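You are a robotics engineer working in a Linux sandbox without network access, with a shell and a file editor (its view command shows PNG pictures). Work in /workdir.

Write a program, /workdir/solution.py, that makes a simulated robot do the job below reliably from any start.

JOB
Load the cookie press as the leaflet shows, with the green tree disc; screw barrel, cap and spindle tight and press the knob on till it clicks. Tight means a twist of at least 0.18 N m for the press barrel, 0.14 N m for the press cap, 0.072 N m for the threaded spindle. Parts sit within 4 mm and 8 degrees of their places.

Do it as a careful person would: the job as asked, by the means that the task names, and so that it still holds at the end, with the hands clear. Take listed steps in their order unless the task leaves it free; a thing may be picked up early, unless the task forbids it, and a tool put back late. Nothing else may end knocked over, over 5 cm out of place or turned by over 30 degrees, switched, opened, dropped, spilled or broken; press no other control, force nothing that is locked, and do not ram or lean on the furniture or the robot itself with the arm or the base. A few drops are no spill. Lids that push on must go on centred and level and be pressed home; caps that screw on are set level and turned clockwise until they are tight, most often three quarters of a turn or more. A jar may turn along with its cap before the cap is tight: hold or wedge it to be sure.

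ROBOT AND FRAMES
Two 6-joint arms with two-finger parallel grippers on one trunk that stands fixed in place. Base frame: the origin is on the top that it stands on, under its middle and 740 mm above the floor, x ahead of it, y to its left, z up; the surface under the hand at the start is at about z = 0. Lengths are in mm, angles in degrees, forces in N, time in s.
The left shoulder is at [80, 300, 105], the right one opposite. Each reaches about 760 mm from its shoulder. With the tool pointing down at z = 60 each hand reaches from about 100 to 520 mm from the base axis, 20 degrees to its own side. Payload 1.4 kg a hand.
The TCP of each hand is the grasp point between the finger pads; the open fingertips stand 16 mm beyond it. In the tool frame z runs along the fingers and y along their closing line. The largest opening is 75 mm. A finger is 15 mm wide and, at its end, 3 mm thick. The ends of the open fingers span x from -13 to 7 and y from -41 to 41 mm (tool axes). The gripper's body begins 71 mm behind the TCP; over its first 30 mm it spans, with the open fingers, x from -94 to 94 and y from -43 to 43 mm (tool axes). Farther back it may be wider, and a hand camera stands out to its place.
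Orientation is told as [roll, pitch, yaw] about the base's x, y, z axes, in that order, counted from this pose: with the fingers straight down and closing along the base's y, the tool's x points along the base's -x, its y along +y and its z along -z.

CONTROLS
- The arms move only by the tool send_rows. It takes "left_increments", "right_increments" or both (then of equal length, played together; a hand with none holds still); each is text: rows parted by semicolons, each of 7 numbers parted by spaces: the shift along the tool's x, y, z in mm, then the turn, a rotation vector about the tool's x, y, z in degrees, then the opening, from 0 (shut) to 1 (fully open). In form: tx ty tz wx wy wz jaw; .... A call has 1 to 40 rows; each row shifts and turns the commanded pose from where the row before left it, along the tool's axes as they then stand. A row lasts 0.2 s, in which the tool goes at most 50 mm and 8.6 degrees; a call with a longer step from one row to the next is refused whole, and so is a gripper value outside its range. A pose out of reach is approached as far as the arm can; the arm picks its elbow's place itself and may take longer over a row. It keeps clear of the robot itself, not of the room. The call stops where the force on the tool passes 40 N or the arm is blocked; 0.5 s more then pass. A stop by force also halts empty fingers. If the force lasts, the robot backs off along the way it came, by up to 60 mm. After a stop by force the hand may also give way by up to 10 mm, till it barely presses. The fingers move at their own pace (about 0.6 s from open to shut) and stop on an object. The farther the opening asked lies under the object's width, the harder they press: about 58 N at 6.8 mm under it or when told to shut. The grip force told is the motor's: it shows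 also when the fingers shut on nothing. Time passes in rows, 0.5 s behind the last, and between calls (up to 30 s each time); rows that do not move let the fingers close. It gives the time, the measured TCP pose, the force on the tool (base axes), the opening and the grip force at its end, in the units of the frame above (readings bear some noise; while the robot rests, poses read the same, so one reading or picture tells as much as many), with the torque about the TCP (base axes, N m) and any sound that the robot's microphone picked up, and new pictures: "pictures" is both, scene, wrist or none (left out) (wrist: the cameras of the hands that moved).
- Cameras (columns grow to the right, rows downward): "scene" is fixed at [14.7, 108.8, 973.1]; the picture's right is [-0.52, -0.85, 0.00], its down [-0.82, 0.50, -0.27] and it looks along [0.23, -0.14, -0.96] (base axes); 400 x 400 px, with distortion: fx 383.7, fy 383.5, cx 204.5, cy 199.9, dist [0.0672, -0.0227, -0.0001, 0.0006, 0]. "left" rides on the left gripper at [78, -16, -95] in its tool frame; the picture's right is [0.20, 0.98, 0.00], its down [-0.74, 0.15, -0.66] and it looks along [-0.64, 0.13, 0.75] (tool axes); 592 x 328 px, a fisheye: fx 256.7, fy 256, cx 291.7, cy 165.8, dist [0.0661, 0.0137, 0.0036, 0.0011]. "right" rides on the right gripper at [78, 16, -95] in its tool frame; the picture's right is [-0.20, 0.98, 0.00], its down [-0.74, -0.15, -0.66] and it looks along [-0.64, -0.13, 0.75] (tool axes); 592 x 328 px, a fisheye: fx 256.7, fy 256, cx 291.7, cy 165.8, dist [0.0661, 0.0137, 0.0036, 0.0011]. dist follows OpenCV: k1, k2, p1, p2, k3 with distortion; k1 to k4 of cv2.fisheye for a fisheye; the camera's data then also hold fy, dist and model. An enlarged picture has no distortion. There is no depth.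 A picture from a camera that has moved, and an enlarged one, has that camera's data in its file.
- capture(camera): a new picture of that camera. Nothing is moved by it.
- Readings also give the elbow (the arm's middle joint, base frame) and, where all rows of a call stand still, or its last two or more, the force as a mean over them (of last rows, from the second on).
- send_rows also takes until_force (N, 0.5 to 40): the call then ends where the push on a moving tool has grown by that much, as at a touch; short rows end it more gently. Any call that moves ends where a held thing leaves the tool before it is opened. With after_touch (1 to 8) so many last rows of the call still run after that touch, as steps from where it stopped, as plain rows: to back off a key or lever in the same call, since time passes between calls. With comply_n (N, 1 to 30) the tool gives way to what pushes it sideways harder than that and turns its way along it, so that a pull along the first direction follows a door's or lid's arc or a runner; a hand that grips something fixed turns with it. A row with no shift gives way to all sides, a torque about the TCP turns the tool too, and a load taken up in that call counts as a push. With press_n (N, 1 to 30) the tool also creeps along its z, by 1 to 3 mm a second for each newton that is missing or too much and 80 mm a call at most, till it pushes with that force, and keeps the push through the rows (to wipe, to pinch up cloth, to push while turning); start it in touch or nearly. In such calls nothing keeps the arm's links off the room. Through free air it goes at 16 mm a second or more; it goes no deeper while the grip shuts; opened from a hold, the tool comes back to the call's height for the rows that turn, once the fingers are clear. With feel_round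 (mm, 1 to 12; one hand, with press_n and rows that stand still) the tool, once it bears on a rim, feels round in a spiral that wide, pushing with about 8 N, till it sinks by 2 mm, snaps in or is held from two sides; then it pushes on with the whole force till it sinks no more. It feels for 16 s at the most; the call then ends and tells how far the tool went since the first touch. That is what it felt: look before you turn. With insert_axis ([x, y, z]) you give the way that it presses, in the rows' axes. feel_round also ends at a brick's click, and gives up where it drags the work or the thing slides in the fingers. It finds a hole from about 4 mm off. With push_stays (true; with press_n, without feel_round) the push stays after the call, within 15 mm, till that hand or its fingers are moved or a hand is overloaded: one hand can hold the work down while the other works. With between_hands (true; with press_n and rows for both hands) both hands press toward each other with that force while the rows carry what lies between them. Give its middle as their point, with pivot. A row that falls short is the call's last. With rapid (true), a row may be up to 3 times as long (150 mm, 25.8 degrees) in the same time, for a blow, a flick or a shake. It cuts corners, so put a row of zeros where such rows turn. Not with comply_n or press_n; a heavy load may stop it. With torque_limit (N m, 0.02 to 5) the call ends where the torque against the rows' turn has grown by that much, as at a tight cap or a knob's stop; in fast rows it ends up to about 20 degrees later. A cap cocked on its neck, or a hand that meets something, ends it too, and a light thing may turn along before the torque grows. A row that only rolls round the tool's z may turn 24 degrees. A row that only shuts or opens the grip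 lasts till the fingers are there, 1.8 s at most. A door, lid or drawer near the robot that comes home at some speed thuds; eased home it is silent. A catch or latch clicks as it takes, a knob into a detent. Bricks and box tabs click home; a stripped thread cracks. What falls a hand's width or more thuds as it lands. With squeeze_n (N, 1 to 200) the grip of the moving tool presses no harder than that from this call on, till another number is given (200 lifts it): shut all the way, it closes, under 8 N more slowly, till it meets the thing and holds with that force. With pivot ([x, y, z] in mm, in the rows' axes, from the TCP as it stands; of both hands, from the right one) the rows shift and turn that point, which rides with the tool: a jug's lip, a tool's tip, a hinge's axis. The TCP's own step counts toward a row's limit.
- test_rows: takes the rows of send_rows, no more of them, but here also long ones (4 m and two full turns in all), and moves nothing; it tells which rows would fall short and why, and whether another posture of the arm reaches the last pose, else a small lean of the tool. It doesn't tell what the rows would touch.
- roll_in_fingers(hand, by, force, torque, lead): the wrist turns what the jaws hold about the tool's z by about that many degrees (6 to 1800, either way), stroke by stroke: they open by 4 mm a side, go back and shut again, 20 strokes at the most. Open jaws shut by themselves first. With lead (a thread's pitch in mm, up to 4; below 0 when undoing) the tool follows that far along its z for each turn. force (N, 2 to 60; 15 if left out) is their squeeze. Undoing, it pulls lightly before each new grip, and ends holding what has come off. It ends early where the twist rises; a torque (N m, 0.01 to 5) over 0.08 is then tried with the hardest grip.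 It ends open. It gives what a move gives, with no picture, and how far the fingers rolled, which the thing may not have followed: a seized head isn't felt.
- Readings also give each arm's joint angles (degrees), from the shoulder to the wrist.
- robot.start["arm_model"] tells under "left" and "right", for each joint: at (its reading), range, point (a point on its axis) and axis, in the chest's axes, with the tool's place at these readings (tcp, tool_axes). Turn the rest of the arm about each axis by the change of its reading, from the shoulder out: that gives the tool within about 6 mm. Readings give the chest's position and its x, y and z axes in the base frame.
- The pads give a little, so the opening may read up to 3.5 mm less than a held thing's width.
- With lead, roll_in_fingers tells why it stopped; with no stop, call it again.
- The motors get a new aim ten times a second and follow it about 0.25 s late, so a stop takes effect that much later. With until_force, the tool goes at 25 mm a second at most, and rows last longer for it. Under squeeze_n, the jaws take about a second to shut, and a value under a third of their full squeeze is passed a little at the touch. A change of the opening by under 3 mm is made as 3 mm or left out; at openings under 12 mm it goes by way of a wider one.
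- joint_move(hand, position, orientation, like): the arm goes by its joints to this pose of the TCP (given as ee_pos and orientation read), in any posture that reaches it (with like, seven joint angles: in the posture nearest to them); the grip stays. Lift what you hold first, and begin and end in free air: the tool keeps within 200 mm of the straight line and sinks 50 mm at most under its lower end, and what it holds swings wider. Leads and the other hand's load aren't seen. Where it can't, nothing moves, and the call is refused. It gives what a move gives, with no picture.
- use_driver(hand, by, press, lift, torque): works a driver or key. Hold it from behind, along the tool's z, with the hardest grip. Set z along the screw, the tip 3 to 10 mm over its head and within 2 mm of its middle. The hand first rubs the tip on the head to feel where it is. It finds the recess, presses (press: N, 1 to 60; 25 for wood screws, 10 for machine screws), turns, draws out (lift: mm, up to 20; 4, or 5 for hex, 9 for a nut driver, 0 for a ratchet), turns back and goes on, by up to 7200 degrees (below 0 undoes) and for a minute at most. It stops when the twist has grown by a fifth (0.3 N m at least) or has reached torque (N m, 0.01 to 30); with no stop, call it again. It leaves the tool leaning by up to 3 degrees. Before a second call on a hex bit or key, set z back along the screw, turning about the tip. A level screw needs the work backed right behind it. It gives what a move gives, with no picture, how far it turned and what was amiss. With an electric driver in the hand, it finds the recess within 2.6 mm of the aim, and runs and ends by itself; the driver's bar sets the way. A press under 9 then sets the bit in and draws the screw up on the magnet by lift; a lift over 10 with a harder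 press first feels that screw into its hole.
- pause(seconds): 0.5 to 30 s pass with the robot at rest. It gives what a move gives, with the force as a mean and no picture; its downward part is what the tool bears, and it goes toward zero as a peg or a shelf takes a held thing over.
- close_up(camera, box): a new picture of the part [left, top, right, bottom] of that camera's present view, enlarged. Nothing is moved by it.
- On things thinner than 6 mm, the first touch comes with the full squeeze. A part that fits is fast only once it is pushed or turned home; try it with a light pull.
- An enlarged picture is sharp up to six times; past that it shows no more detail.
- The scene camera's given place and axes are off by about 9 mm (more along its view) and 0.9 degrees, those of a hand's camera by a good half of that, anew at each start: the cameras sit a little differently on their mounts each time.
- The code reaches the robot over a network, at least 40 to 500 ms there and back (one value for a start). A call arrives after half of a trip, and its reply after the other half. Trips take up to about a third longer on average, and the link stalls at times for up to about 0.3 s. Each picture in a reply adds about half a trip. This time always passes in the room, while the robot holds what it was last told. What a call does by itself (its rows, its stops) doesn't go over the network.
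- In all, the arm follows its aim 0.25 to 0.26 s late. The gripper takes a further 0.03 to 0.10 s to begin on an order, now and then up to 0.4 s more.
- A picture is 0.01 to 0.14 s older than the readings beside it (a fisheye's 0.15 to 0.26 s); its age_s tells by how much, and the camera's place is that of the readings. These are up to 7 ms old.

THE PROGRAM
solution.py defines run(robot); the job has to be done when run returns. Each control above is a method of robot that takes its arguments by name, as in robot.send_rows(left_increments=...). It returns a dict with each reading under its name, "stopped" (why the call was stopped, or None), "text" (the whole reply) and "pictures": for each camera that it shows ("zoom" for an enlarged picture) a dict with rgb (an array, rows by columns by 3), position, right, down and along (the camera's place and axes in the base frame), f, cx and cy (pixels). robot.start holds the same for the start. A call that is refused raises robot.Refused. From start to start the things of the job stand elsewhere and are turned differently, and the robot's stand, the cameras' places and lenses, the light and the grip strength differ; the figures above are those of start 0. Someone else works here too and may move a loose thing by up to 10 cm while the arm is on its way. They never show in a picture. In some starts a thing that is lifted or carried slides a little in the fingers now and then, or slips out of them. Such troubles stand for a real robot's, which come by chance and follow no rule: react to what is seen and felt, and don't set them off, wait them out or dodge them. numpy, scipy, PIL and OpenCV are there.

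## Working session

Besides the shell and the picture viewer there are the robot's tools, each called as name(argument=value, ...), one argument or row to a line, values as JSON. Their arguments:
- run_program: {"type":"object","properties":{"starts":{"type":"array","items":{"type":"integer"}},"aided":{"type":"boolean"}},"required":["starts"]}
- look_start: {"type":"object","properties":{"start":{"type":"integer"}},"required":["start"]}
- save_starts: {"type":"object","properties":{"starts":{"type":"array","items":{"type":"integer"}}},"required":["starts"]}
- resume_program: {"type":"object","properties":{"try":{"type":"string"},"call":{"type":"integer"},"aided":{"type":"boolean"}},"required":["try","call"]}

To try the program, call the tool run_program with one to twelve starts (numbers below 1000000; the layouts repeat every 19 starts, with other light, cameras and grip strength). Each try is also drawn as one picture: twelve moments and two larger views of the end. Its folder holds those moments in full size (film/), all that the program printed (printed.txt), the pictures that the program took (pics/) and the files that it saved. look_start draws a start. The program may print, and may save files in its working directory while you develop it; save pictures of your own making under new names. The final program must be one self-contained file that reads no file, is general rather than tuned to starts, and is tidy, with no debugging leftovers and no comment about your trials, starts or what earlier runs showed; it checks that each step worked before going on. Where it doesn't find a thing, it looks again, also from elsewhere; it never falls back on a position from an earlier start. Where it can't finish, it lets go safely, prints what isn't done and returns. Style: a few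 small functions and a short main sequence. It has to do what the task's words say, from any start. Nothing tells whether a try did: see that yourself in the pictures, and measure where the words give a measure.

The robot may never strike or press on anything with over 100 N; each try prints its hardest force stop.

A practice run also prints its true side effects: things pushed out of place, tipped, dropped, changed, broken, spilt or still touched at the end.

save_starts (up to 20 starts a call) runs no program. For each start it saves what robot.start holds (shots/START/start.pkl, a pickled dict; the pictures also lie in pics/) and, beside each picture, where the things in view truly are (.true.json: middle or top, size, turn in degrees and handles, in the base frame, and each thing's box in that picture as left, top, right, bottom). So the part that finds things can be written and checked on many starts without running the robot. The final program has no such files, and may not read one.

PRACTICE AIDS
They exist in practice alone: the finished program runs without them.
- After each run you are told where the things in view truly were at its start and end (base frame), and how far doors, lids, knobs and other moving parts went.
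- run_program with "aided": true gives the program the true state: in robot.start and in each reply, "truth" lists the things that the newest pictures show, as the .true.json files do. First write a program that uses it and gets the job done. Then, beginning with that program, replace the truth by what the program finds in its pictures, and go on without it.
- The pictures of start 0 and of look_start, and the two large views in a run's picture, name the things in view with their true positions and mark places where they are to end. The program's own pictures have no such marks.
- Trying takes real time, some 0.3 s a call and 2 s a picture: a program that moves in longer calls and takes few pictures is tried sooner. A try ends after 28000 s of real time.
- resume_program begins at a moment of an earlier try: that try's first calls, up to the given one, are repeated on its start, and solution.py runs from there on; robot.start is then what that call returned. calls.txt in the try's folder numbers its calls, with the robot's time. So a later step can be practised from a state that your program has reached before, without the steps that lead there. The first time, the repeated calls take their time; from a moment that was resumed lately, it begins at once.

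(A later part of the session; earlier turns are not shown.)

```bash
cd /workdir; cat src/a_geom.py src/a_parts.py
```

```text
"""Loads a cookie press with two arms, as its leaflet shows.

The hand cameras first calibrate the arms and survey the table. Every part is round, so its
place is found by fitting its turned outline to the edges in a picture. Lengths are in mm,
angles in degrees, poses are 4 x 4 matrices in the base frame.
"""
import itertools
from collections import namedtuple
from functools import cached_property

import cv2
import numpy as np
from scipy import ndimage
from scipy.spatial.distance import cdist
from scipy.spatial.transform import Rotation

X, Y, UP = np.eye(3)
HANGING = np.diag([-1.0, 1.0, -1.0])    # the tool's axes with the fingers straight down
YAWS = np.arange(-180, 180, 6.0)


class Trouble(Exception):
    """A step did not work."""


class Missing(Trouble):
    """A thing is not where it was last seen."""

    def __init__(self, name):
        super().__init__(f"the {name} is not where it should be")
        self.name = name


# ---------------------------------------------------------------- geometry

def norm(v):
    return np.linalg.norm(v, axis=-1)


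def unit(v):
    return v / (norm(v)[..., None] + 1e-12)


def turn(vector):
    matrix = Rotation.from_rotvec(np.reshape(vector, (-1, 3)), degrees=True).as_matrix()
    return matrix.reshape(np.shape(vector) + (3,))


def turn_of(matrix):
    return Rotation.from_matrix(matrix.reshape(-1, 3, 3)).as_rotvec(degrees=True).reshape(matrix.shape[:-1])


def angle(a, b):
    return np.degrees(np.arctan2(norm(np.cross(a, b)), np.sum(a * b, -1)))


def pose(point=(0, 0, 0), axes=np.eye(3)):
    point = np.asarray(point, float)
    out = np.zeros(np.broadcast_shapes(point.shape[:-1], axes.shape[:-2]) + (4, 4))
    out[..., :3, :3], out[..., :3, 3], out[..., 3, 3] = axes, point, 1
    return out


def carry(frame, points):
    """Points given in a frame, told in the frame that it stands in."""
    return points @ np.swapaxes(frame[..., :3, :3], -1, -2) + (
        frame[:3, 3] if frame.ndim == 2 else frame[..., None, :3, 3])


def swing(point, vector):
    """The motion that turns by a rotation vector about a point."""
    axes = turn(vector)
    return pose(point - axes @ point, axes)


def lifted(frame, by):
    return pose(np.multiply.outer(by, UP)) @ frame


def backed(tool, by):
    return tool @ pose(-by * UP)


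def spun(frame, yaws):
    return frame @ pose(axes=turn(np.multiply.outer(yaws, UP)))


def across(axis):
    """Two directions square to an axis and to each other."""
    u = unit(np.cross(Y if abs(axis[1]) < 0.9 else UP, axis))
    return u, np.cross(axis, u)


def grid(*ranges):
    """All combinations of values, as one array for each range."""
    return np.reshape(np.meshgrid(*ranges), (len(ranges), -1))


def facing(yaw, pitch=0.0, lean=0.0):
    """Tool axes: the fingers point down, then out by pitch and aside by lean, toward yaw."""
    outer = np.multiply.outer
    return turn(outer(yaw, UP)) @ turn(outer(lean, X)) @ turn(outer(pitch, -Y)) @ HANGING


class Linkage:
    """An arm's kinematics, for many postures at once."""
    JOINTS = [0, 1, 3, 4, 5, 6]

    def __init__(self, model, chest):
        self.home, self.limits, points, axes = (
            np.array(model[key])[self.JOINTS] for key in ("at", "range", "point", "axis"))
        self.points, self.axes = points + chest, unit(axes)
        self.tool = pose(np.add(model["tcp"], chest), turn(turn_of(np.array(model["tool_axes"]).T)))

    def forward(self, q):
        """The tool's pose, and a point on each joint's axis with its direction."""
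        frame, points, axes = np.eye(4), [], []
        for j in range(6):
            frame = frame @ swing(self.points[j], (q[..., j, None] - self.home[j]) * self.axes[j])
            axes.append(frame[..., :3, :3] @ self.axes[j])
            points.append(frame[..., :3, :3] @ self.points[j] + frame[..., :3, 3])
        return frame @ self.tool, np.stack(points, -2), np.stack(axes, -2)

    def inverse(self, goal):
        """Joint angles for tool poses, and how many degrees they keep from the joints' ends."""
        q = np.zeros(goal.shape[:-2] + (6,)) + self.home
        wrist = goal[..., :3, :] @ np.linalg.solve(self.tool, np.append(self.points[5], 1))
        out = wrist - self.points[0]
        heading = np.degrees(np.arctan2(out[..., 1], out[..., 0]))
        q[..., 0] = heading * self.axes[0, 2]
        side = turn(heading[..., None] * UP) @ Y
        roll = np.arctan2(np.sum(goal[..., :3, 0] * side, -1), np.sum(goal[..., :3, 1] * side, -1))
        q[..., 5] = -np.degrees(roll) * self.axes[5, 2]
        for _ in range(25):
            tool, points, axes = self.forward(q)
            twist = turn_of(goal[..., :3, :3] @ np.swapaxes(tool[..., :3, :3], -1, -2))
            miss = np.concatenate([goal[..., :3, 3] - tool[..., :3, 3], 3 * twist], -1)
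            if norm(miss).max() < 0.01:
                break
            lever = np.radians(np.cross(axes, tool[..., None, :3, 3] - points))
            slope = np.concatenate([lever, 3 * axes], -1)
            step = np.linalg.solve(slope @ np.swapaxes(slope, -1, -2) + 0.02 * np.eye(6),
                                   slope @ miss[..., None])[..., 0]
            q = q + step * 20 / np.maximum(20, norm(step))[..., None]
        room = np.minimum(q - self.limits[:, 0], self.limits[:, 1] - q).min(-1)
        return q, np.where(norm(miss) < 0.5, room, -90.0)


# ---------------------------------------------------------------- parts

# Half sections as (radius, height) corners, counterclockwise.
SECTIONS = {
    "ring": [(20.4, 0), (27.6, 0), (27.6, 22), (25.3, 22), (24, 20.8), (24, 10), (18.7, 10)],
    "disc": [(0, 0), (23.4, 0), (23.4, 2.4), (0, 2.4)],
    "barrel": [(21, 0), (22.6, 0), (23.4, 1.5), (22.6, 9), (22.6, 96), (23.4, 103.5), (22.6, 105), (21.8, 105),
               (21, 104.2)],
    "dough": [(0, 0), (17.3, 0), (19.3, 2), (19.3, 77), (17.3, 79), (0, 79)],
    "piston": [(0, 0), (18.9, 0), (20.35, 1.5), (20.35, 13), (9.5, 13), (9.5, 23), (6.7, 23), (5.7, 22),
               (5.7, 8), (0, 8)],
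    "cap": [(24, 0), (27.7, 0), (27.7, 14), (25.6, 16), (11, 17), (11, 26), (6.6, 26), (5.4, 24.9),
            (5.4, 12), (24, 12)],
    "spindle": [(0, 0), (4.7, 0), (4.7, 82), (10.9, 82), (10.9, 96), (4, 96), (4, 107), (2.8, 108), (0, 108)],
    "knob": [(0, 0), (19, 0), (22, 3), (22, 15), (16, 21), (0, 21)],
}


# The heights of each part's foot in the finished press and where it rests when it is put in, the
# height of the rim that it has to pass, the gap over that rim at which it is lined up, how far aside
# and above it may seem to be once it is past the rim, and how far off the vertical it is best seen.
Place = namedtuple("Place", "seat rest rim hover aside above slant")
PLACES = {
    "disc": Place(10, 10, 22, 6, 4, 3, 20),
    "barrel": Place(12.4, 17.4, 22, 5, 2.2, 0.8, 50),
    "dough": Place(12.4, 12.4, 117, 6, 8, 7, 20),
    "piston": Place(91.4, 91.4, 117, 7, 6, 6, 25),
    "cap": Place(106, 110.5, 117, 12, 3, 3, 50),
    "spindle": Place(112, 128, 132, 4, 2, 2.2, 55),
    "knob": Place(207.5, 209.5, 220, 6, 2.5, 4, 55),
}
INNER = ("disc", "dough", "piston")


class Part:
    """A turned body. Its frame stands at the middle of its foot, with z along its axis."""
    GRAIN, BORDER = 0.25, 4

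    def __init__(self, name, section=None, frame=None):
        self.name, self.frame = name, frame
        self.level = 0.0            # the height of its foot in the press
        self.confirmed = False      # whether it was missed, and then surveyed in the same place
        self.twists = []            # what the wrist has read while screwing it
        self.turned = 0.0           # how far it has been screwed
        self.dent = np.zeros(3)     # along which of its directions a grip squashes it, and by what share
        self.section = np.array(SECTIONS[name.split()[-1]] if section is None else section, float)
        self.radius, self.height = self.section.max(0)
        self.limit = np.array([self.radius, self.height + self.BORDER]) + self.BORDER
        solid = np.zeros((self.limit / self.GRAIN).astype(int)[::-1] + 2, np.uint8)
        cv2.fillPoly(solid, [np.rint((self.section + [0, self.BORDER]) / self.GRAIN).astype(np.int32)], 1)
        self.field = (ndimage.distance_transform_edt(1 - solid) - ndimage.distance_transform_edt(solid)) * self.GRAIN

    @property
    def axis(self):
        return self.frame[:3, 2]

    def at(self, height):
        return self.frame[:3, 3] + height * self.axis

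    @property
    def middle(self):
        return self.at(self.height / 2)

    @property
    def centre(self):
        return self.frame @ pose(self.height / 2 * UP)

    @property
    def end_for_end(self):
        return pose(self.height * UP, turn(180 * X))

    def reverse(self):
        self.frame = self.frame @ self.end_for_end

    def circle(self, radius, height):
        """Points round the axis, for one radius or many."""
        return carry(self.frame, np.multiply.outer(radius, turn(YAWS[:, None] * UP) @ X) + height * UP)

    def gap(self, points):
        """How far points lie outside of the body."""
        offset = points - self.frame[:3, 3]
        height = offset @ self.axis
        radius = np.sqrt(np.abs(np.einsum("...i,...i", offset, offset) - height ** 2))
        r, h = np.minimum(radius, self.limit[0]), np.clip(height + self.BORDER, 0, self.limit[1])
        near = self.field[(h / self.GRAIN + 0.5).astype(int), (r / self.GRAIN + 0.5).astype(int)]
        return near + np.hypot(radius - r, height + self.BORDER - h)

    def girth(self, height):
        radii = np.arange(0, 40, self.GRAIN)
        return 2 * np.max(radii * (self.gap(carry(self.frame, np.outer(radii, X) + height * UP)) <= 0))

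    def edges(self, eye, spacing):
        """Points on the creases and on the outline as seen from the eye, with the edges' directions."""
        eye = carry(np.linalg.inv(self.frame), eye)
        points, directions = [], []
        for (r, h), (r2, h2) in zip(self.section, np.roll(self.section, -1, 0)):
            around = np.linspace(0, 2 * np.pi, int(2 * np.pi * r / spacing), endpoint=False)
            out = np.c_[np.cos(around), np.sin(around), 0 * around]
            points.append(r * out + h * UP)
            directions.append(np.cross(UP, out))
            if h == h2 or r + r2 == 0:
                continue
            grazing = (r + (eye[2] - h) * (r2 - r) / (h2 - h)) / norm(eye[:2])
            share = np.linspace(0, 1, int(abs(h2 - h) / spacing) + 2)[1:-1, None]
            for side in (-1, 1) if abs(grazing) < 1 else ():
                around = np.arctan2(eye[1], eye[0]) + side * np.arccos(grazing)
                out = np.array([np.cos(around), np.sin(around), 0])
                along = (r2 - r) * out + (h2 - h) * UP
                points.append(r * out + h * UP + share * along)
                directions.append(unit(along) + 0 * share)
        return carry(self.frame, np.concatenate(points)), np.concatenate(directions) @ self.frame[:3, :3].T

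    def hides(self, points, eye):
        """Which points the body hides from the eye."""
        toward, walked = unit(eye - points), np.full(len(points), 0.5)
        hidden = np.zeros(len(points), bool)
        for _ in range(40):
            gap = self.gap(points + walked[:, None] * toward)
            hidden |= gap < -0.4
            walked = np.minimum(walked + np.maximum(0.6 * gap, 0.2 + 0.15 * walked.clip(0, 8)), norm(eye - points))
        return hidden


def standing(point, axis=UP):
    """A frame at a point, with z along an axis."""
    return pose(point, np.column_stack([*across(axis), axis]))


def outline(parts):
    return np.concatenate([part.edges(part.middle + [300, 200, 100], 6)[0] for part in parts])


# ---------------------------------------------------------------- the hand

# A finger's cuts: the tool's z, from x, to x, and the thickness.
FINGER = np.array([(15.5, 0, 7, 3), (0, -13, 7, 6), (-25, -33, 7, 13), (-45, -56, 6, 21), (-59, -84, 5, 26),
                   (-71, -86, 4, 26)])


def finger_corners(width):
    """The corners of both fingers' cuts at an opening, in the tool's frame."""
    return np.array([[[(x, side * (width / 2 + y), z) for x in (back, front) for y in (0, thick)]
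                      for z, back, front, thick in FINGER] for side in (-1, 1)])


def hand_balls(width, side):
    """Balls that cover the hand, as x, y, z and radius in the tool's frame."""
    balls = []
    for z in (14, 9, 3, -4, -12, -22, -33, -45, -57, -66):
        back, front, thick = (np.interp(-z, -FINGER[:, 0], FINGER[:, k]) for k in (1, 2, 3))
        radius = thick / 2
        for x in np.linspace(back + radius, front - radius, int((front - back) / (thick + 4)) + 2):
            balls += [(x, sign * (width / 2 + radius), z, radius) for sign in (-1, 1)]
    balls += [(x, y, -87, 17) for x in (-79, -55, -31, -7) for y in (-36, -12, 12, 36)]
    balls += [(-44, 0, z, 36) for z in (-115, -145)]
    return np.array(balls + [(22, -5 * side, -122, 14), (54, -10 * side, -115, 14), (86, -16 * side, -106, 20)])


# ---------------------------------------------------------------- the table

BOARD, POST, TALLEST = 8, 22, 120       # the heights of the boards, the discs' posts and the loose parts
BOARD_SPAN = 205                        # how far a board may reach from a stand on it


def pillar(name, foot, radius, height):
    return Part(name, [(0, 0), (radius, 0), (radius, height), (0, height)], pose(foot))


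class Table:
    """What stands where."""

    def __init__(self):
        self.parts, self.press, self.leaflet = {}, [], None      # press: the parts put together so far
        self.floor = TALLEST        # what the hands stay above
        self.top = 0.0              # the table's height under the press, as surveyed
        self.failures = 0           # how often the present step has gone wrong
        self.stands = [pillar("post", -999 * UP, 12, POST), pillar("holder", -999 * UP, 14, 36)]
        self.fixtures = [pillar("pole", (0, 0, 0), 25, 500), pillar("pole's foot", (0, 0, 0), 55, 25),
                         pillar("left base", (65, 300, 0), 55, 150), pillar("right base", (65, -300, 0), 55, 150)]

    def seat(self, height):
        return pose(self.press[0].at(0) + np.multiply.outer(height, UP))

    def stack(self, point, height):
        """Stands the press upright, with this height of its axis at a point."""
        for part in self.press:
            part.frame = pose(point + (part.level - height) * UP)

    def shell(self, but):
        """The parts of the press that show from outside, without one."""
        return [part for part in self.press if part.name not in INNER and part is not but]

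    def add(self, part, level):
        part.level, part.frame = level, self.seat(level)
        self.press.append(part)

    def around(self, part):
        return [thing for thing in self.things([part]) if norm(thing.middle - part.middle) < 150]

    def things(self, but=()):
        return [thing for thing in (*self.parts.values(), *self.stands, *self.fixtures) if thing not in but]

    def gap(self, points, but=()):
        """How far points keep from the things on the table."""
        gap = np.full(points.shape[:-1], 70.0)
        if self.leaflet is not None:
            frame, half = self.leaflet
            beyond = np.abs((points - frame[:3, 3]) @ frame[:3, :3]) - half
            gap = np.minimum(gap, norm(np.maximum(beyond, 0)) + np.minimum(beyond.max(-1), 0))
        for thing in self.things(but):
            near = norm(points - thing.middle) < np.hypot(thing.radius, thing.height / 2) + 70
            gap[near] = np.minimum(gap[near], thing.gap(points[near]))
        return gap
```

```bash
cd /workdir; cat src/m_survey.py src/e_fit.py src/f_find.py; cat harness.py
```

```text
# ---------------------------------------------------------------- survey

# For the left arm, mirrored for the right: the tool's x, y, z, yaw, pitch and lean.
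LOOKOUTS = [(320, 300, 160, 0, 0, 0), (210, 330, 165, -80, 5, 12), (215, 280, 160, -10, 3, 0),
            (250, 130, 160, -20, 0, 0), (220, 30, 170, -100, 5, 25), (160, 80, 270, -45, 35, 0),
            (220, 160, 190, 0, 40, -30), (260, 330, 270, -55, 35, 25)]
PARKING = (200, 450, 280, 50, 35, 0)


def station(arm, x, y, z, yaw, pitch, lean):
    return pose([x, y * arm.side, z], facing(yaw * arm.side, pitch, lean * arm.side))


def park(arms):
    """Takes arms out of the way. Each plans its next move as if the other were parked too."""
    for arm in arms:
        if not arm.parked:
            arm.shun = arm.other.bulk(arm.other.q)
            arm.travel(station(arm, *PARKING))
        arm.parked, arm.shun = True, arm.other.bulk(arm.other.joints(station(arm.other, *PARKING))[0])


def tour(arm, attempt):
    """Pictures from an arm's lookouts. These shift from one attempt to the next, and rise over what is in the way."""
    views, random = [], np.random.default_rng(attempt)
    for lookout in LOOKOUTS:
        lookout = lookout + min(attempt, 1) * random.uniform(-1, 1, 6) * [25, 25, 0, 15, 0, 0]
        for rise in (0, 50, 100):
            tool = station(arm, *lookout + rise * np.array([0, 0, 1, 0, 0.25, 0]))
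            if arm.joints(tool)[1] > 1 and arm.clearance(arm.joints(tool)[0], arm.width) > 15:
                arm.travel(tool)
                views.append(arm.view(arm.robot.capture(camera=arm.name)["pictures"][arm.name]))
                break
    park([arm])
    return views


def chart(table, views, but=(), missed=None):
    """Maps the parts that lie about. One that the views hardly show stays where it was, unless it was missed there."""
    votes, known = colour_votes(views, table), table.parts
    table.parts = {part.name: part for part in but if part} if known and known["ring"] in but else {}
    for name in COLOURS:
        part = known.get(name) or Part(name)
        before = part.frame
        if part not in but and find(table, part, views, votes) < 0.14 and before is not None and name != missed:
            part.frame = before
        part.confirmed = name == missed and norm(part.middle - carry(before, part.height / 2 * UP)) < 10
        table.parts[name] = part
        for stand, (owner, level) in zip(table.stands, (("disc", POST), ("spindle", BOARD))):
            upright = abs(part.axis[2]) > 0.95 and abs(outline([part])[:, 2].min() - level - 3) < 8
            if name == owner and part not in but and (upright or before is None):
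                stand.frame = pose(part.middle * [1, 1, 0])
        if name == "ring":
            table.press = table.press or [part]
            table.stack(part.middle, part.height / 2)
            table.top = part.at(0)[2]
    table.floor = BOARD


def first_survey(arms, table):
    views = []
    for arm, other in itertools.permutations(arms):
        arm.other, arm.shun = other, other.bulk(other.q)
        arm.glide(pose([-10, 0, 150 - arm.aim[2, 3]]) @ arm.aim, 12)
        views += tour(arm, 0)
    calibrate(arms, views)
    table.leaflet = find_leaflet(views)
    chart(table, views)


def search(arms, table, name):
    """Surveys the table anew for a missing thing, well clear of where a missing press may stand."""
    fixtures = table.fixtures
    if name == "press":
        top = max(outline(table.press)[:, 2])
        table.fixtures = fixtures + [pillar("unknown", table.press[0].at(0), 120, top)]
    table.floor = TALLEST
    try:
        park(arms)
        views = [view for arm in arms for view in tour(arm, table.failures)]
    finally:
        table.fixtures, table.floor = fixtures, BOARD
    placed = [arm.load for arm in arms] + table.press[int(name == "press"):]
    chart(table, views, placed, "ring" if name == "press" else name)


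# ---------------------------------------------------------------- fitting parts to pictures

BINS = 81       # offsets at which an edge is looked for
# The match of each part where an enlarged picture shows it plainly, and the shares of that which tell
# that it is there at all, and where it is when it is known to be there.
PLAIN = {"ring": 0.35, "disc": 0.48, "barrel": 0.38, "dough": 0.49, "piston": 0.5, "cap": 0.58, "spindle": 0.38,
         "knob": 0.5}
SURELY, FAINTLY = 0.74, 0.54


def evidence(part, view, others, reach):
    """For each edge point that the view shows: how the picture changes across it, within reach mm.

    Returns the edge strengths by offset, the points, and the directions of the offsets.
    """
    points, directions = part.edges(view.eye, 2.0)
    seen = view.clear(view.project(points))
    for body in dict.fromkeys([part, *others]):
        if seen.any():
            seen[seen] = ~body.hides(points[seen], view.eye)
    points, directions = points[seen], directions[seen]
    dent = part.frame[:3, :3] @ part.dent
    points = points - np.outer((points - part.at(0)) @ dent, unit(dent))
    pixels, normals = view.project(points), unit(np.cross(directions, view.eye - points))
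    if not len(points):
        return np.zeros((0, BINS)), points, normals
    square = unit(view.project(points + directions) - pixels) @ [[0, 1], [-1, 0]]
    scale = np.sum((view.project(points + normals) - pixels) * square, -1)
    spots = pixels[:, None] + (square * scale[:, None])[:, None] * np.linspace(-reach, reach, BINS)[:, None]
    blur = max(np.median(np.abs(scale)) * reach / 16, 0.6 * view.grain)
    gx, gy = (cv2.remap(slope, spots.astype(np.float32), None, cv2.INTER_LINEAR) for slope in view.slopes(blur))
    crossing = norm(gx * square[:, None, :1] + gy * square[:, None, 1:])
    running = norm(gy * square[:, None, :1] - gx * square[:, None, 1:])
    strength = np.maximum(crossing - 1.5 * running, 0) * view.clear(spots)
    return np.sqrt(strength / (strength + 0.15)), points, normals


def match(parts, views, others, reach):
    """How well the parts' edges meet those in the views, against what lies within reach mm of them."""
    strength = np.concatenate([evidence(part, view, [*parts, *others], reach)[0] for part in parts for view in views])
    middle = strength[:, BINS // 2 - 6:BINS // 2 + 7]
    return np.sum(middle.max(1) - np.median(strength, 1)) / (len(strength) + 25 * len(views))


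def fit(parts, views, shift, tilt, pivot, others=(), rounds=(1, 0.5, 0.25, 0.12)):
    """Moves parts, as one body, to where their edges best meet those in the views.

    They may lie off by about shift along and tilt about the pivot's axes.
    """
    spread, random = np.r_[shift * np.ones(3), tilt * np.ones(3)] + 1e-3, np.random.default_rng(0)
    size = max(norm(part.middle - pivot[:3, 3]) + max(part.height / 2, part.radius) for part in parts)
    gone = np.zeros(6)
    for share in rounds:
        scatter = spread * share
        reach = max(2.5 * scatter[:3].max() + np.radians(scatter[3:].max()) * size, 1.5)
        found = [evidence(part, view, [*parts, *others], reach) for part in parts for view in views]
        strength, points, normals = map(np.concatenate, zip(*found))
        if len(strength) < 20:
            return
        table = np.pad(strength - np.percentile(strength, 30, axis=1, keepdims=True), ((0, 0), (1, 1)))
        levers = np.radians(np.cross(points - pivot[:3, 3], normals))
        slopes = np.c_[normals @ pivot[:3, :3], levers @ pivot[:3, :3]] * (BINS - 1) / 2 / reach
        step, cover = np.zeros(6), np.diag(scatter ** 2)
        for _ in range(8):
            steps = random.multivariate_normal(step, cover, 400, method="eigh")
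            bins = np.clip(steps @ slopes.T + (BINS + 2) / 2, 0, BINS + 1).astype(int)
            merit = table[np.arange(len(table)), bins].mean(1)
            best = steps[np.argsort(merit - 0.002 * np.sum(((gone + steps) / spread) ** 2, -1))[-30:]]
            step, cover = best.mean(0), np.cov(best.T) + 0.05 * cover
        gone += step
        motion = pivot @ pose(step[:3], turn(step[3:])) @ np.linalg.inv(pivot)
        pivot = motion @ pivot
        for part in parts:
            part.frame = motion @ part.frame


def sight(parts, views, shift, tilt, pivot, others, least=FAINTLY):
    """Fits parts to enlarged pictures, first close by and then farther off. False if these don't show them."""
    start = [part.frame for part in parts]
    best, carried = (least * PLAIN[parts[0].name], start), np.linalg.inv(start[0]) @ pivot
    for scale in (1, 3):
        if scale > 1:
            fit(parts, views, scale * np.array(shift), scale * np.array(tilt), pivot, others, (1, 0.6, 0.35))
        fit(parts, views, shift, tilt, parts[0].frame @ carried, others)
        gone = np.linalg.solve(pivot, parts[0].frame @ carried)[:3, 3]
        merit = match(parts, views, others, 3) - 0.01 * norm(gone / shift) - 0.005 * (scale - 1)
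        best = max(best, (merit, [part.frame for part in parts]), key=lambda option: option[0])
        for part, frame in zip(parts, start):
            part.frame = frame
    for part, frame in zip(parts, best[1]):
        part.frame = frame
    return best[1] is not start


# ---------------------------------------------------------------- finding things

# Colours against the table's wood: the mean and the spread of brightness and two hues.
LOOKS = {
    "green": [(-0.4, -1.15, 0.2), (0.3, 0.25, 0.12)],
    "yellow": [(0, -0.5, 0.8), (0.3, 0.15, 0.22)],
    "red": [(-0.5, 1.25, -0.18), (0.3, 0.28, 0.1)],
    "orange": [(-0.8, 0.42, 0.3), (0.35, 0.13, 0.16)],
    "cream": [(0, -0.105, 0.15), (0.3, 0.03, 0.09)],
    "grey": [(-0.3, 0.01, -0.16), (0.45, 0.035, 0.09)],
}
WOOD, PAPER = (0.25, 0.025, 0.06), (0.15, 0.025, 0.05)       # the spreads of the two backgrounds
COLOURS = {"disc": "green", "cross disc": "yellow", "star disc": "red", "knob": "red", "cap": "orange",
           "ring": "orange", "dough": "cream", "barrel": None, "piston": "grey", "spindle": "grey"}
SPARES = ("cross disc", "star disc")
VOXEL, CORNER, GRID = 4, np.array([80, -480, 2]), (120, 240, 32)
VOXELS = (np.moveaxis(np.indices(GRID), 0, -1) * VOXEL + CORNER).astype(np.float32)
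RESTS = [UP, -UP] + [turn(yaw * UP) @ turn(tilt * Y) @ UP for tilt, step in ((45, 45), (90, 15))
                     for yaw in range(0, 360, step)]


def backgrounds(view, table):
    """The pixels that look toward the table's top, and those that look toward the leaflet."""
    rays = view.rays(np.indices(view.rgb.shape[1::-1]).T) @ view.frame[:3, :3].T
    ground = view.eye + rays * (view.eye[2] / np.maximum(-rays[..., 2:], 1e-3))
    frame, half = table.leaflet
    eye, along = carry(np.linalg.inv(frame), view.eye), rays @ frame[:3, :3]
    face = eye + along * ((-half[0] - eye[0]) / np.maximum(along[..., :1], 1e-3))
    paper = np.all(np.abs(face[..., 1:]) < half[1:] + [10, 5], -1) & (carry(frame, face)[..., 2] > 0)
    top = np.all((ground[..., :2] > [20, -600]) & (ground[..., :2] < [600, 600]), -1) & ~paper
    return top & ~view.fingers, paper & ~view.fingers


def colour_shares(view, top, paper):
    """For each pixel, how likely it has each of the looks."""
    tones = cv2.GaussianBlur(view.tones, (0, 0), 0.8) - np.median(view.tones[top], axis=0)
    tones[..., 1] -= 0.65 * tones[..., 2]

    def odds(mean, spread):
        return np.exp(-np.sum(((tones - mean) / spread) ** 2, -1) / 2) / np.prod(spread)
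    rivals = 3 + 3 * odds(0, WOOD)
    if paper.any():
        rivals += 30 * paper * odds(np.median(tones[paper], axis=0), PAPER)
    looks = np.stack([odds(*look) for look in LOOKS.values()], -1)
    return (looks / (looks + rivals[..., None])).astype(np.float32)


def colour_votes(views, table):
    """For each look, in what share of the views each voxel over the table shows it."""
    votes, count = np.zeros((*GRID, len(LOOKS)), np.float32), np.full(GRID, 2, np.float32)
    for view in views:
        (top, paper), pixels = backgrounds(view, table), view.project(VOXELS)
        if top.sum() < 3000:
            continue
        seen = view.inside(pixels)
        columns, rows = np.moveaxis(np.where(seen[..., None], pixels + 0.5, 0).astype(int), -1, 0)
        seen &= (top | paper)[rows, columns]
        votes[seen] += colour_shares(view, top, paper)[rows[seen], columns[seen]]
        count += seen
    return dict(zip(LOOKS, np.moveaxis(votes / count[..., None], -1, 0)))


def peaks(score, count=6):
    """The best cells of a map of the table, as their scores and places."""
    for _ in range(count):
        cell = np.array(np.unravel_index(score.argmax(), score.shape))
        yield score.max(), np.append(CORNER[:2] + cell * VOXEL, 0)
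        score[tuple(slice(max(k - 8, 0), k + 9) for k in cell)] = -1


def coloured_places(part, votes):
    """Likely ways for a part to rest on the table: with its colour within it, and none of it around."""
    part.frame = pose(-part.height / 2 * UP)
    cloud = np.random.default_rng(0).uniform(-1, 1, (30000, 3)) * (np.array([part.radius] * 2 + [part.height / 2]) + 12)
    gap = part.gap(cloud)
    inner, outer = cloud[gap < 0][:150], cloud[(gap > 5) & (gap < 12)][:150]
    layers = np.pad(np.moveaxis(votes, 2, 0), ((0, 0), (20, 20), (20, 20)))

    def mean(points):
        cells = np.rint((points - CORNER * UP) / VOXEL).astype(int) + [20, 20, 0]
        cells = cells[(cells[:, 2] >= 0) & (cells[:, 2] < GRID[2])]
        return sum(layers[z, x:x + GRID[0], y:y + GRID[1]] for x, y, z in cells) / len(cells)

    for axis, floor in itertools.product(RESTS, (4, POST) if part.height < 5 else (6,)):
        frame = standing((0, 0, 0), axis)
        frame = lifted(frame, floor - carry(frame, inner)[:, 2].min())
        for score, place in peaks(mean(carry(frame, inner)) - mean(carry(frame, outer))):
            yield score * (1.5 if axis[2] == 1 else 1), pose(place) @ frame @ part.frame


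def lying_places(part, views):
    """Likely places of a lying tube, which mirrors the table: each edge votes for the axis it would outline."""
    votes, levels = np.zeros((2, 2, 24, *GRID[:2])), (part.radius, part.radius + BOARD)
    for view in views:
        gx, gy = (slope[..., 0] for slope in view.slopes(1.0))
        edge = cv2.Canny((1000 * gx).astype(np.int16), (1000 * gy).astype(np.int16), 50, 100, L2gradient=True) > 0
        edge &= ~view.fingers
        pixels = np.argwhere(edge)[:, ::-1]
        rays, beside = (view.rays(p) @ view.frame[:3, :3].T for p in (pixels, pixels + unit(np.c_[gy[edge], -gx[edge]])))
        normals = unit(np.cross(rays, beside))
        yaws = np.degrees(np.arctan2(normals[:, 0], -normals[:, 1])) % 180
        normals *= np.sign(np.sum(normals * np.cross(turn(yaws[:, None] * UP) @ X, rays), -1))[:, None]
        for k, side in np.ndindex(2, 2):
            start = view.eye + (2 * side - 1) * part.radius * normals
            far = (start[:, 2] - levels[k]) / np.maximum(-rays[:, 2], 1e-3)
            cells = ((start + rays * far[:, None] - CORNER)[:, :2] / VOXEL + 0.5)
            votes[k, side] += np.histogramdd(np.c_[yaws / 7.5, cells], [np.arange(n + 1) for n in votes.shape[2:]])[0]
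    votes = ndimage.gaussian_filter1d(np.sqrt(votes), 0.6, 2, mode="wrap")
    cells = np.moveaxis(np.indices((33, 33)) - 16, 0, -1) * VOXEL
    for k, j in np.ndindex(2, 24):
        axis = turn(7.5 * (j + 0.5) * UP) @ X
        off = cells @ np.cross(UP, axis)[:2]
        line = (np.abs(cells @ axis[:2]) < part.height / 2) * (np.exp(-off ** 2 / 12) - 0.35 * np.exp(-off ** 2 / 100))
        for score, place in peaks(np.minimum(*(cv2.filter2D(side, -1, line) for side in votes[k, :, j]))):
            yield score, standing(place + levels[k] * UP - part.height / 2 * axis, axis)


def best_views(part, views, count=8):
    def worth(view):
        return view.clear(view.project(outline([part]))).mean() / norm(view.eye - part.middle)
    return sorted(views, key=worth)[-count:]


def find(table, part, views, votes):
    """Stands a part where it best fits the views, and tells how well it does."""
    if part.name == "barrel":
        places, shift = lying_places(part, views), (2.5, 2.5, 10)
    else:
        votes = votes[COLOURS[part.name]].copy()
        points = VOXELS[votes > 0.05]
        off_fixtures = np.min([fixture.gap(points) for fixture in table.fixtures[:4]], 0)
        votes[votes > 0.05] *= (table.gap(points, table.stands) > 2) & (off_fixtures > 25)
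        if part.name in SPARES:
            votes *= norm(VOXELS - table.stands[0].middle) < 120
        places, shift = coloured_places(part, votes), (5, 5, 3)
    if part in table.press:
        places, shift = ((score, pose([*frame[:2, 3], table.top])) for score, frame in places), (5, 5, 0.5)
    tried, options = [], [(0, -1, part.frame)]
    for score, part.frame in sorted(places, key=lambda place: -place[0]):
        if len(tried) == 10 or (max(option[0] for option in options) > 0.14 and score < 0.6 * options[1][1]):
            break
        if table.gap(part.middle[None], table.stands) > 8 and not any(
                norm(middle - part.middle) < 25 and abs(axis @ part.axis) > 0.8 for middle, axis in tried):
            tried.append((part.middle, part.axis))
            near = best_views(part, views)
            fit([part], near, shift, (3, 3, 0), part.centre, rounds=(1, 0.5))
            fit([part], near, np.minimum(shift, 2), (8, 8, 0), part.centre, rounds=(1, 0.5, 0.25))
            options.append((match([part], near, [], 6), score, part.frame))
    merit, _, part.frame = max(options, key=lambda option: option[0] * option[1])
    return merit


def find_leaflet(views):
    """The box round the leaflet, from the features that lie in its leaning plane."""
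    points = []
    for i, j, a, b in matched_rays(views):
        a, b, base = a @ views[i].frame[:3, :3].T, b @ views[j].frame[:3, :3].T, views[j].eye - views[i].eye
        square = np.cross(a, b)
        good = (np.abs(unit(square) @ base) < 2) & (norm(square) > 0.15)
        points.append((views[i].eye + a * (np.sum(np.cross(base, b) * square, -1) / norm(square) ** 2)[:, None])[good])
    points = np.concatenate(points)
    points = points[np.all((points > [250, -500, 15]) & (points < [750, 500, 300]), -1)]
    trios = points[np.random.default_rng(0).integers(len(points), size=(500, 3))]
    normals = unit(np.cross(trios[:, 1] - trios[:, 0], trios[:, 2] - trios[:, 0]))
    near = np.abs(points @ normals.T - np.sum(normals * trios[:, 0], -1)) < 5
    points = points[near[:, (near.sum(0) * (np.abs(normals[:, 0]) > 0.5)).argmax()]]
    normal = np.linalg.svd(points - points.mean(0), full_matrices=False)[2][2]
    back = normal * np.sign(normal[0])
    side = unit(np.cross(UP, back))
    frame = pose(points.mean(0), np.column_stack([back, side, np.cross(back, side)]))
    ends = np.percentile((points - points.mean(0)) @ side, [0.5, 99.5])
    half = np.array([40, np.ptp(ends) / 2 + 25, 160])
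    return frame @ pose([half[0] - 2, ends.mean(), half[2] - 10 - frame[2, 3] / frame[2, 2]]), half


"""dev wrapper round core.run: logs steps, fits and truth"""
from off import *
import builtins
def pack(v):
    d={k:x for k,x in v.__dict__.items() if k not in ('tones','arm','other','rgb','fingers')}
    d['jpg']=cv2.imencode('.jpg',v.rgb,[1,95,cv2.IMWRITE_JPEG_SAMPLING_FACTOR,cv2.IMWRITE_JPEG_SAMPLING_FACTOR_444])[1]; d['mask']=cv2.imencode('.png',v.fingers.astype(np.uint8))[1]; return d
def unpack(f):
    vs,before,shift,tilt,pivot,others,more,caller,T,after=pickle.load(open(f,'rb')); views=[]
    for d in vs:
        v=View.__new__(View); v.__dict__.update(d); v.rgb=cv2.imdecode(d['jpg'],1); v.fingers=cv2.imdecode(d['mask'],0)>0; views.append(v)
    parts=[Part(n,frame=f) for n,f,_ in before]
    for p,b in zip(parts,before): p.dent=b[2]
    return types.SimpleNamespace(parts=parts,views=views,shift=shift,tilt=tilt,pivot=pivot,others=[Part(n,frame=f) for n,f in others],more=more,caller=caller,T=T,after=after)
LIMIT=[99]
class Enough(BaseException): pass
def install(robot,pics=True):
    st=types.SimpleNamespace(bad=0,n=0,table=None,arms=None)
    def T(n):
        t=robot.truth
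        if n not in t or 'ring' not in t: return ''
        r=np.array(t['ring']['centre'],float); c=np.array(t[n]['centre'],float)
        return f"| T {c-r*[1,1,0] if norm((c-r)[:2])<30 and n!='ring' else c} t{t[n]['tilt']:.0f} y{t[n]['yaw']:.0f}"
    plain=core.sight; pm=core.match; last=[]
    def match(*a):
        m=pm(*a); last.append(round(float(m),2)); return m
    core.match=match
    def sight(parts,views,shift,tilt,pivot,others,*more):
        p=parts[0]; c0=p.middle; a0=p.axis; last.clear(); before=[(b.name,b.frame,b.dent) for b in parts]; ok=plain(parts,views,shift,tilt,pivot,others,*more); st.n+=1; name=f'f{robot.n:03d}_{st.n:03d}_{p.name}'
        if pics: pickle.dump(([pack(v) for v in views],before,shift,tilt,pivot,[(b.name,b.frame) for b in others if b.name.split()[-1] in SECTIONS and b not in parts],more,sys._getframe(1).f_code.co_name,robot.truth,p.frame),open(name+'.pkl','wb'))
        if pics: cv2.imwrite(name+'.jpg',np.hstack([draw(v,parts,others=others) for v in views]),[1,85])
        log('  fit',name,sys._getframe(1).f_code.co_name,'' if ok else 'FAILED',last,'at',np.round(p.at(0),1),'moved',np.round(p.middle-c0,1),'tilt',round(angle(p.axis,UP),1),'by',round(angle(p.axis,a0),1),T(p.name)); return ok
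    core.sight=sight
    def wrap(name,before=None,after=None):
        f=getattr(core,name)
        def g(*a,**k):
            if before: log('>>',name,robot.n,before(*a,**k))
            r=f(*a,**k)
            if after: log('<<',name,after(r,*a,**k))
            return r
        setattr(core,name,g)
    pitch=lambda h:round(np.degrees(np.arctan2(-h[0,2],-h[2,2])))
    wrap('stance',None,lambda r,arms,p,aside:f'{r.arm.name} score {r.score:.1f} pitch {pitch(np.linalg.inv(r.tool))} aside {aside}' if r.arm else f'none score 0 pitch - aside {aside}')
    wrap('best_turner',None,lambda r,arms,p,g:f'{r[0].name} pitch {pitch(r[1])} span {core.free_turn(r[0],p,r[1])[1]}')
    wrap('vantages',None,lambda r,*a:f'{r[0].arm.name} score {r[0].score:.1f}')
    enter=core.Watcher.__enter__
    def wenter(w):
        enter(w); line=(w.arm.aim@w.arm.mount)[:3,3]-w.table.press[0].at(w.rim)
        log('<< watcher',w.arm.name,'NONE' if w.arm.parked else f'dist {norm(line):.0f} slant {angle(line,UP):.0f} ease {float(w.arm.ease(w.arm.aim,OPEN)):.0f} side {90-abs(90-angle(line*[1,1,0],w.holder.tool[:3,1]*[1,1,0])):.0f}'); return w
    core.Watcher.__enter__=wenter
    wrap('rim_edge',None,lambda r,p,v,rad,h:f'{rad} {r:.2f}')
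    wrap('tell_ends',None,lambda r,a,p:f'axis {np.round(p.axis,2)} {T(p.name)}')
    wrap('lay_aside',lambda a:a.load.name)
    wrap('withdraw',lambda a:a.name)
    wrap('take',None,lambda r,a,p,**k:f'{r.name} w {r.width} {T(p.name)}')
    wrap('colour_shows',None,lambda r,*a:r)
    wrap('astray',None,lambda r,tb,p,h:f'{np.round(r,1)} {T(p.name)}')
    wrap('stroke',None,lambda r,arm,p,h,s,sp,f:f'{s-r:.0f} deg {np.array(p.twists[-6:])} base {np.median(p.twists[:15]):.2f} {T("ring")} {T(p.name)}')
    wrap('search',lambda a,t,n:n)
    wrap('put_in',lambda a:a.load.name+' '+a.name)
    def chart(r,tb,views,*a):
        pickle.dump(([freeze(v) for v in views],robot.start,tb),open(f'survey{robot.n}.pkl','wb'))
        return ' '.join(f'{n} {np.round(p.middle)} t{angle(p.axis,UP):.0f}' for n,p in tb.parts.items())
    wrap('chart',None,chart); wrap('find',None,lambda r,t,p,*a:f'{p.name} {r:.2f}')
    def begin(arms,tb,part):
        if pics: mark(robot,arms,tb,'at_'+part.name)
        return part.name.upper()+f' cpu {time.process_time():.0f}'
    wrap('assemble',begin,lambda r,a,t,p:T(p.name))
    look=core.Watcher.look
    def wlook(w):
        r=look(w); a=w.part.at(0)-w.table.seat(0)[:3,3]; log('<< look',r,'est',np.round(a,1),'drift',np.round(carry(w.drift,w.part.at(0))-w.part.at(0),1),T(w.part.name)); return r
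    core.Watcher.look=wlook
    def pr(*a):
        builtins.print(*a); log('!!',*a)
        if str(a[0]).startswith('Stopped'): log(traceback.format_exc())
        if not str(a[0]).startswith('The '): st.bad+=1
        if st.bad>=LIMIT[0]: raise Enough()
    core.print=pr
def mark(robot,arms,tb,name):
    keep=[(a.robot,a.reply) for a in arms]
    for a in arms: a.robot=None; a.reply=None
    pickle.dump((arms,tb,robot.n,robot.truth),open(f'{name}.pkl','wb'))
    for a,k in zip(arms,keep): a.robot,a.reply=k
def dev_run(robot):
    robot=Spy(robot); install(robot)
    try: core.run(robot)
    except Enough: pass
    except Exception: log(traceback.format_exc()); print(traceback.format_exc()[-900:])
    log('END',robot.n,robot.clock,f'cpu {time.process_time():.0f}')
def dev_resume(robot,path,step,last='knob'):
    robot=Spy(robot); arms,tb,robot.n,robot.truth=pickle.load(open(f'/workdir/runs/{path}/at_{step}.pkl','rb')); install(robot)
    for a in arms: a.robot=robot
    try:
        for n in list(PLACES)[list(PLACES).index(step):list(PLACES).index(last)+1]: core.assemble(arms,tb,tb.parts[n])
        park(arms)
    except Exception: log(traceback.format_exc()); print(traceback.format_exc()[-900:])

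def dev_drops(robot,plan):
    """whole job, but the fingers are opened once per planned part: 'lift' right after the lift, a share for mid-carry"""
    robot=Spy(robot); install(robot); tk=core.take
    def take(arms,part,aside=False):
        arm=tk(arms,part,aside); how=plan.pop(part.name,None)
        if how is None: return arm
        if how!='lift': arm.glide(pose(np.array(how,float))@arm.aim,15)
        log('** DROP',part.name,np.round(part.middle))
        getattr(robot,'send_rows')(**{arm.name+'_increments':';'.join(['0 0 0 0 0 0 %.2f'%min(1,(arm.width+25)/75)]*4)})
        arm.move(rest=8)
        return arm
    core.take=take
    try: core.run(robot)
    except Enough: pass
    except Exception: log(traceback.format_exc()); print(traceback.format_exc()[-900:])
    log('END',robot.n,robot.clock,f'cpu {time.process_time():.0f}')
```

```bash
cd /workdir; cat src/b_cam.py; cat lg.sh; ls runs | tail -40; cat t_ins.py | head -40
```

```text
# ---------------------------------------------------------------- cameras

def camera_pose(picture):
    return pose(picture["position"], turn(turn_of(np.array([picture[key] for key in ("right", "down", "along")]).T)))


class View:
    """A hand camera's picture with the posture that it was taken in."""

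    def __init__(self, arm, picture):
        self.arm, self.q, self.width, self.rgb = arm, arm.q, arm.width, picture["rgb"]
        self.focus = np.array([picture["f"], picture.get("fy", picture["f"])])
        self.centre = np.array([picture["cx"], picture["cy"]])
        self.fisheye = picture["dist"] if picture.get("model") == "fisheye" else None
        self.grain = self.focus[0] / arm.lens["f"] / 2 if self.fisheye is None else 1.0
        self.other = None       # the other arm, if its hand is in view
        self.place()

    def place(self, drift=np.eye(4)):
        self.__dict__.pop("fingers", None)
        self.tool = drift @ self.arm.links.forward(self.q + self.arm.offsets)[0]
        self.frame = self.tool @ self.arm.mount
        self.eye = self.frame[:3, 3]

    def bend(self, off_axis):
        return np.polyval(np.append(self.fisheye[::-1], 1), off_axis ** 2)

    def project(self, points):
        local = (points - self.eye) @ self.frame[:3, :3]
        side = norm(local[..., :2]) + 1e-9
        off_axis = np.arctan2(side, local[..., 2])
        if self.fisheye is None:
            radius = np.tan(np.minimum(off_axis, 1.5))
        else:
            radius = off_axis * self.bend(off_axis)
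        return self.centre + self.focus * local[..., :2] * (radius / side)[..., None]

    def rays(self, pixels):
        """Directions of sight in the camera's own axes."""
        flat = (pixels - self.centre) / self.focus
        radius = norm(flat)[..., None]
        off_axis = np.arctan(radius)
        if self.fisheye is not None:
            for _ in range(12):
                off_axis = radius / self.bend(off_axis)
        return np.concatenate([unit(flat) * np.sin(off_axis), np.cos(off_axis)], -1)

    def inside(self, pixels, border=2):
        return np.all((pixels > border) & (pixels < np.array(self.rgb.shape[1::-1]) - 1 - border), -1)

    @cached_property
    def fingers(self):
        """The pixels that the fingers cover."""
        mask = np.zeros(self.rgb.shape[:2], np.uint8)
        fingers = list(carry(self.tool, finger_corners(self.width + 1.5)))
        if self.other:
            both = carry(self.other.tool, finger_corners(self.other.width))
            fingers.append(min(both, key=lambda cuts: norm(cuts[0, 0] - self.eye)))
        for cuts in self.project(np.array(fingers)):
            for lower, upper in zip(cuts, cuts[1:]):
                corners = np.concatenate([lower, upper]).clip(-9000, 9000)
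                cv2.fillConvexPoly(mask, cv2.convexHull(corners.astype(np.int32)), 1)
        return ndimage.distance_transform_edt(1 - mask) < 0.012 * self.focus[0] if mask.any() else mask > 0

    def clear(self, pixels):
        """Which pixels lie in the picture and beside the fingers."""
        inside = self.inside(pixels)
        columns, rows = np.moveaxis(np.where(inside[..., None], pixels + 0.5, 0).astype(int), -1, 0)
        return inside & ~self.fingers[rows, columns]

    @cached_property
    def tones(self):
        """Brightness and two hues, on scales that shade and colour cast only shift."""
        red, green, blue = np.moveaxis(np.log(self.rgb + np.float32(12)), -1, 0)
        return np.stack([(red + green + blue) / 3, 1.5 * (red - green), 1.2 * (green - blue)], -1)

    def slopes(self, blur):
        """The tones' steps to the right and downward, at a blur in pixels."""
        smooth = cv2.GaussianBlur(self.tones, (0, 0), blur) * np.float32(2.5 * blur / 8)
        return cv2.Sobel(smooth, -1, 1, 0), cv2.Sobel(smooth, -1, 0, 1)


# lg.sh RUN : compact log
sed "s/TRUTH ring/T/; s/  */ /g; s/\['stops so far[^]]*\]//" runs/$1/log.txt | cut -c1-${2:-200}
029_start45
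030_start42
031_start42
032_start37
033_start47
033_start48
033_start50
033_start51
033_start53
033_start55
033_start56
033_start57
033_start58
033_start60
033_start62
033_start63
034_start64
034_start65
034_start66
034_start67
034_start68
034_start69
034_start70
034_start71
034_start72
034_start73
034_start74
034_start75
035_start66
035_start68
035_start69
035_start71
036_start68
037_start68
038_start68
039_start68
040_start68
041_start68
042_start71
043_start71
import glob,re,sys,numpy as np
from collections import defaultdict
out=defaultdict(list)
for f in sorted(sum([glob.glob(f'runs/{r}_start*/log.txt') for r in sys.argv[1:]],[])):
    L=open(f).read().split('\n'); part=None
    for i,l in enumerate(L):
        if l.startswith('>> put_in'): part=l.split()[3]; last=None; F=None
        if part and l.startswith(' #') and ' n' in l:
            m=re.search(r'F \[([^\]]*)\]',l); Fn=float(m.group(1).split(',')[2])
        if part and l.startswith('<< look') and L[i+1].startswith('<< astray'): last=L[i+1]; F=Fn
        if part and last and (l.startswith('<< vantages') or l.startswith('>> withdraw') or l.startswith('<< stroke')):
            a=re.findall(r'\[([^\]]*)\]',last); e=np.array(a[0].split(),float); t=a[1].split() if len(a)>1 else ['0']*3
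            out[part].append(f"{f.split('start')[1][:-8]}:{e[0]:.1f}/{e[1]:.1f}/{e[2]:.1f}/F{F:.0f}/z{float(t[2]):.0f}"); part=None
for p,v in out.items(): print(p,*v)
```

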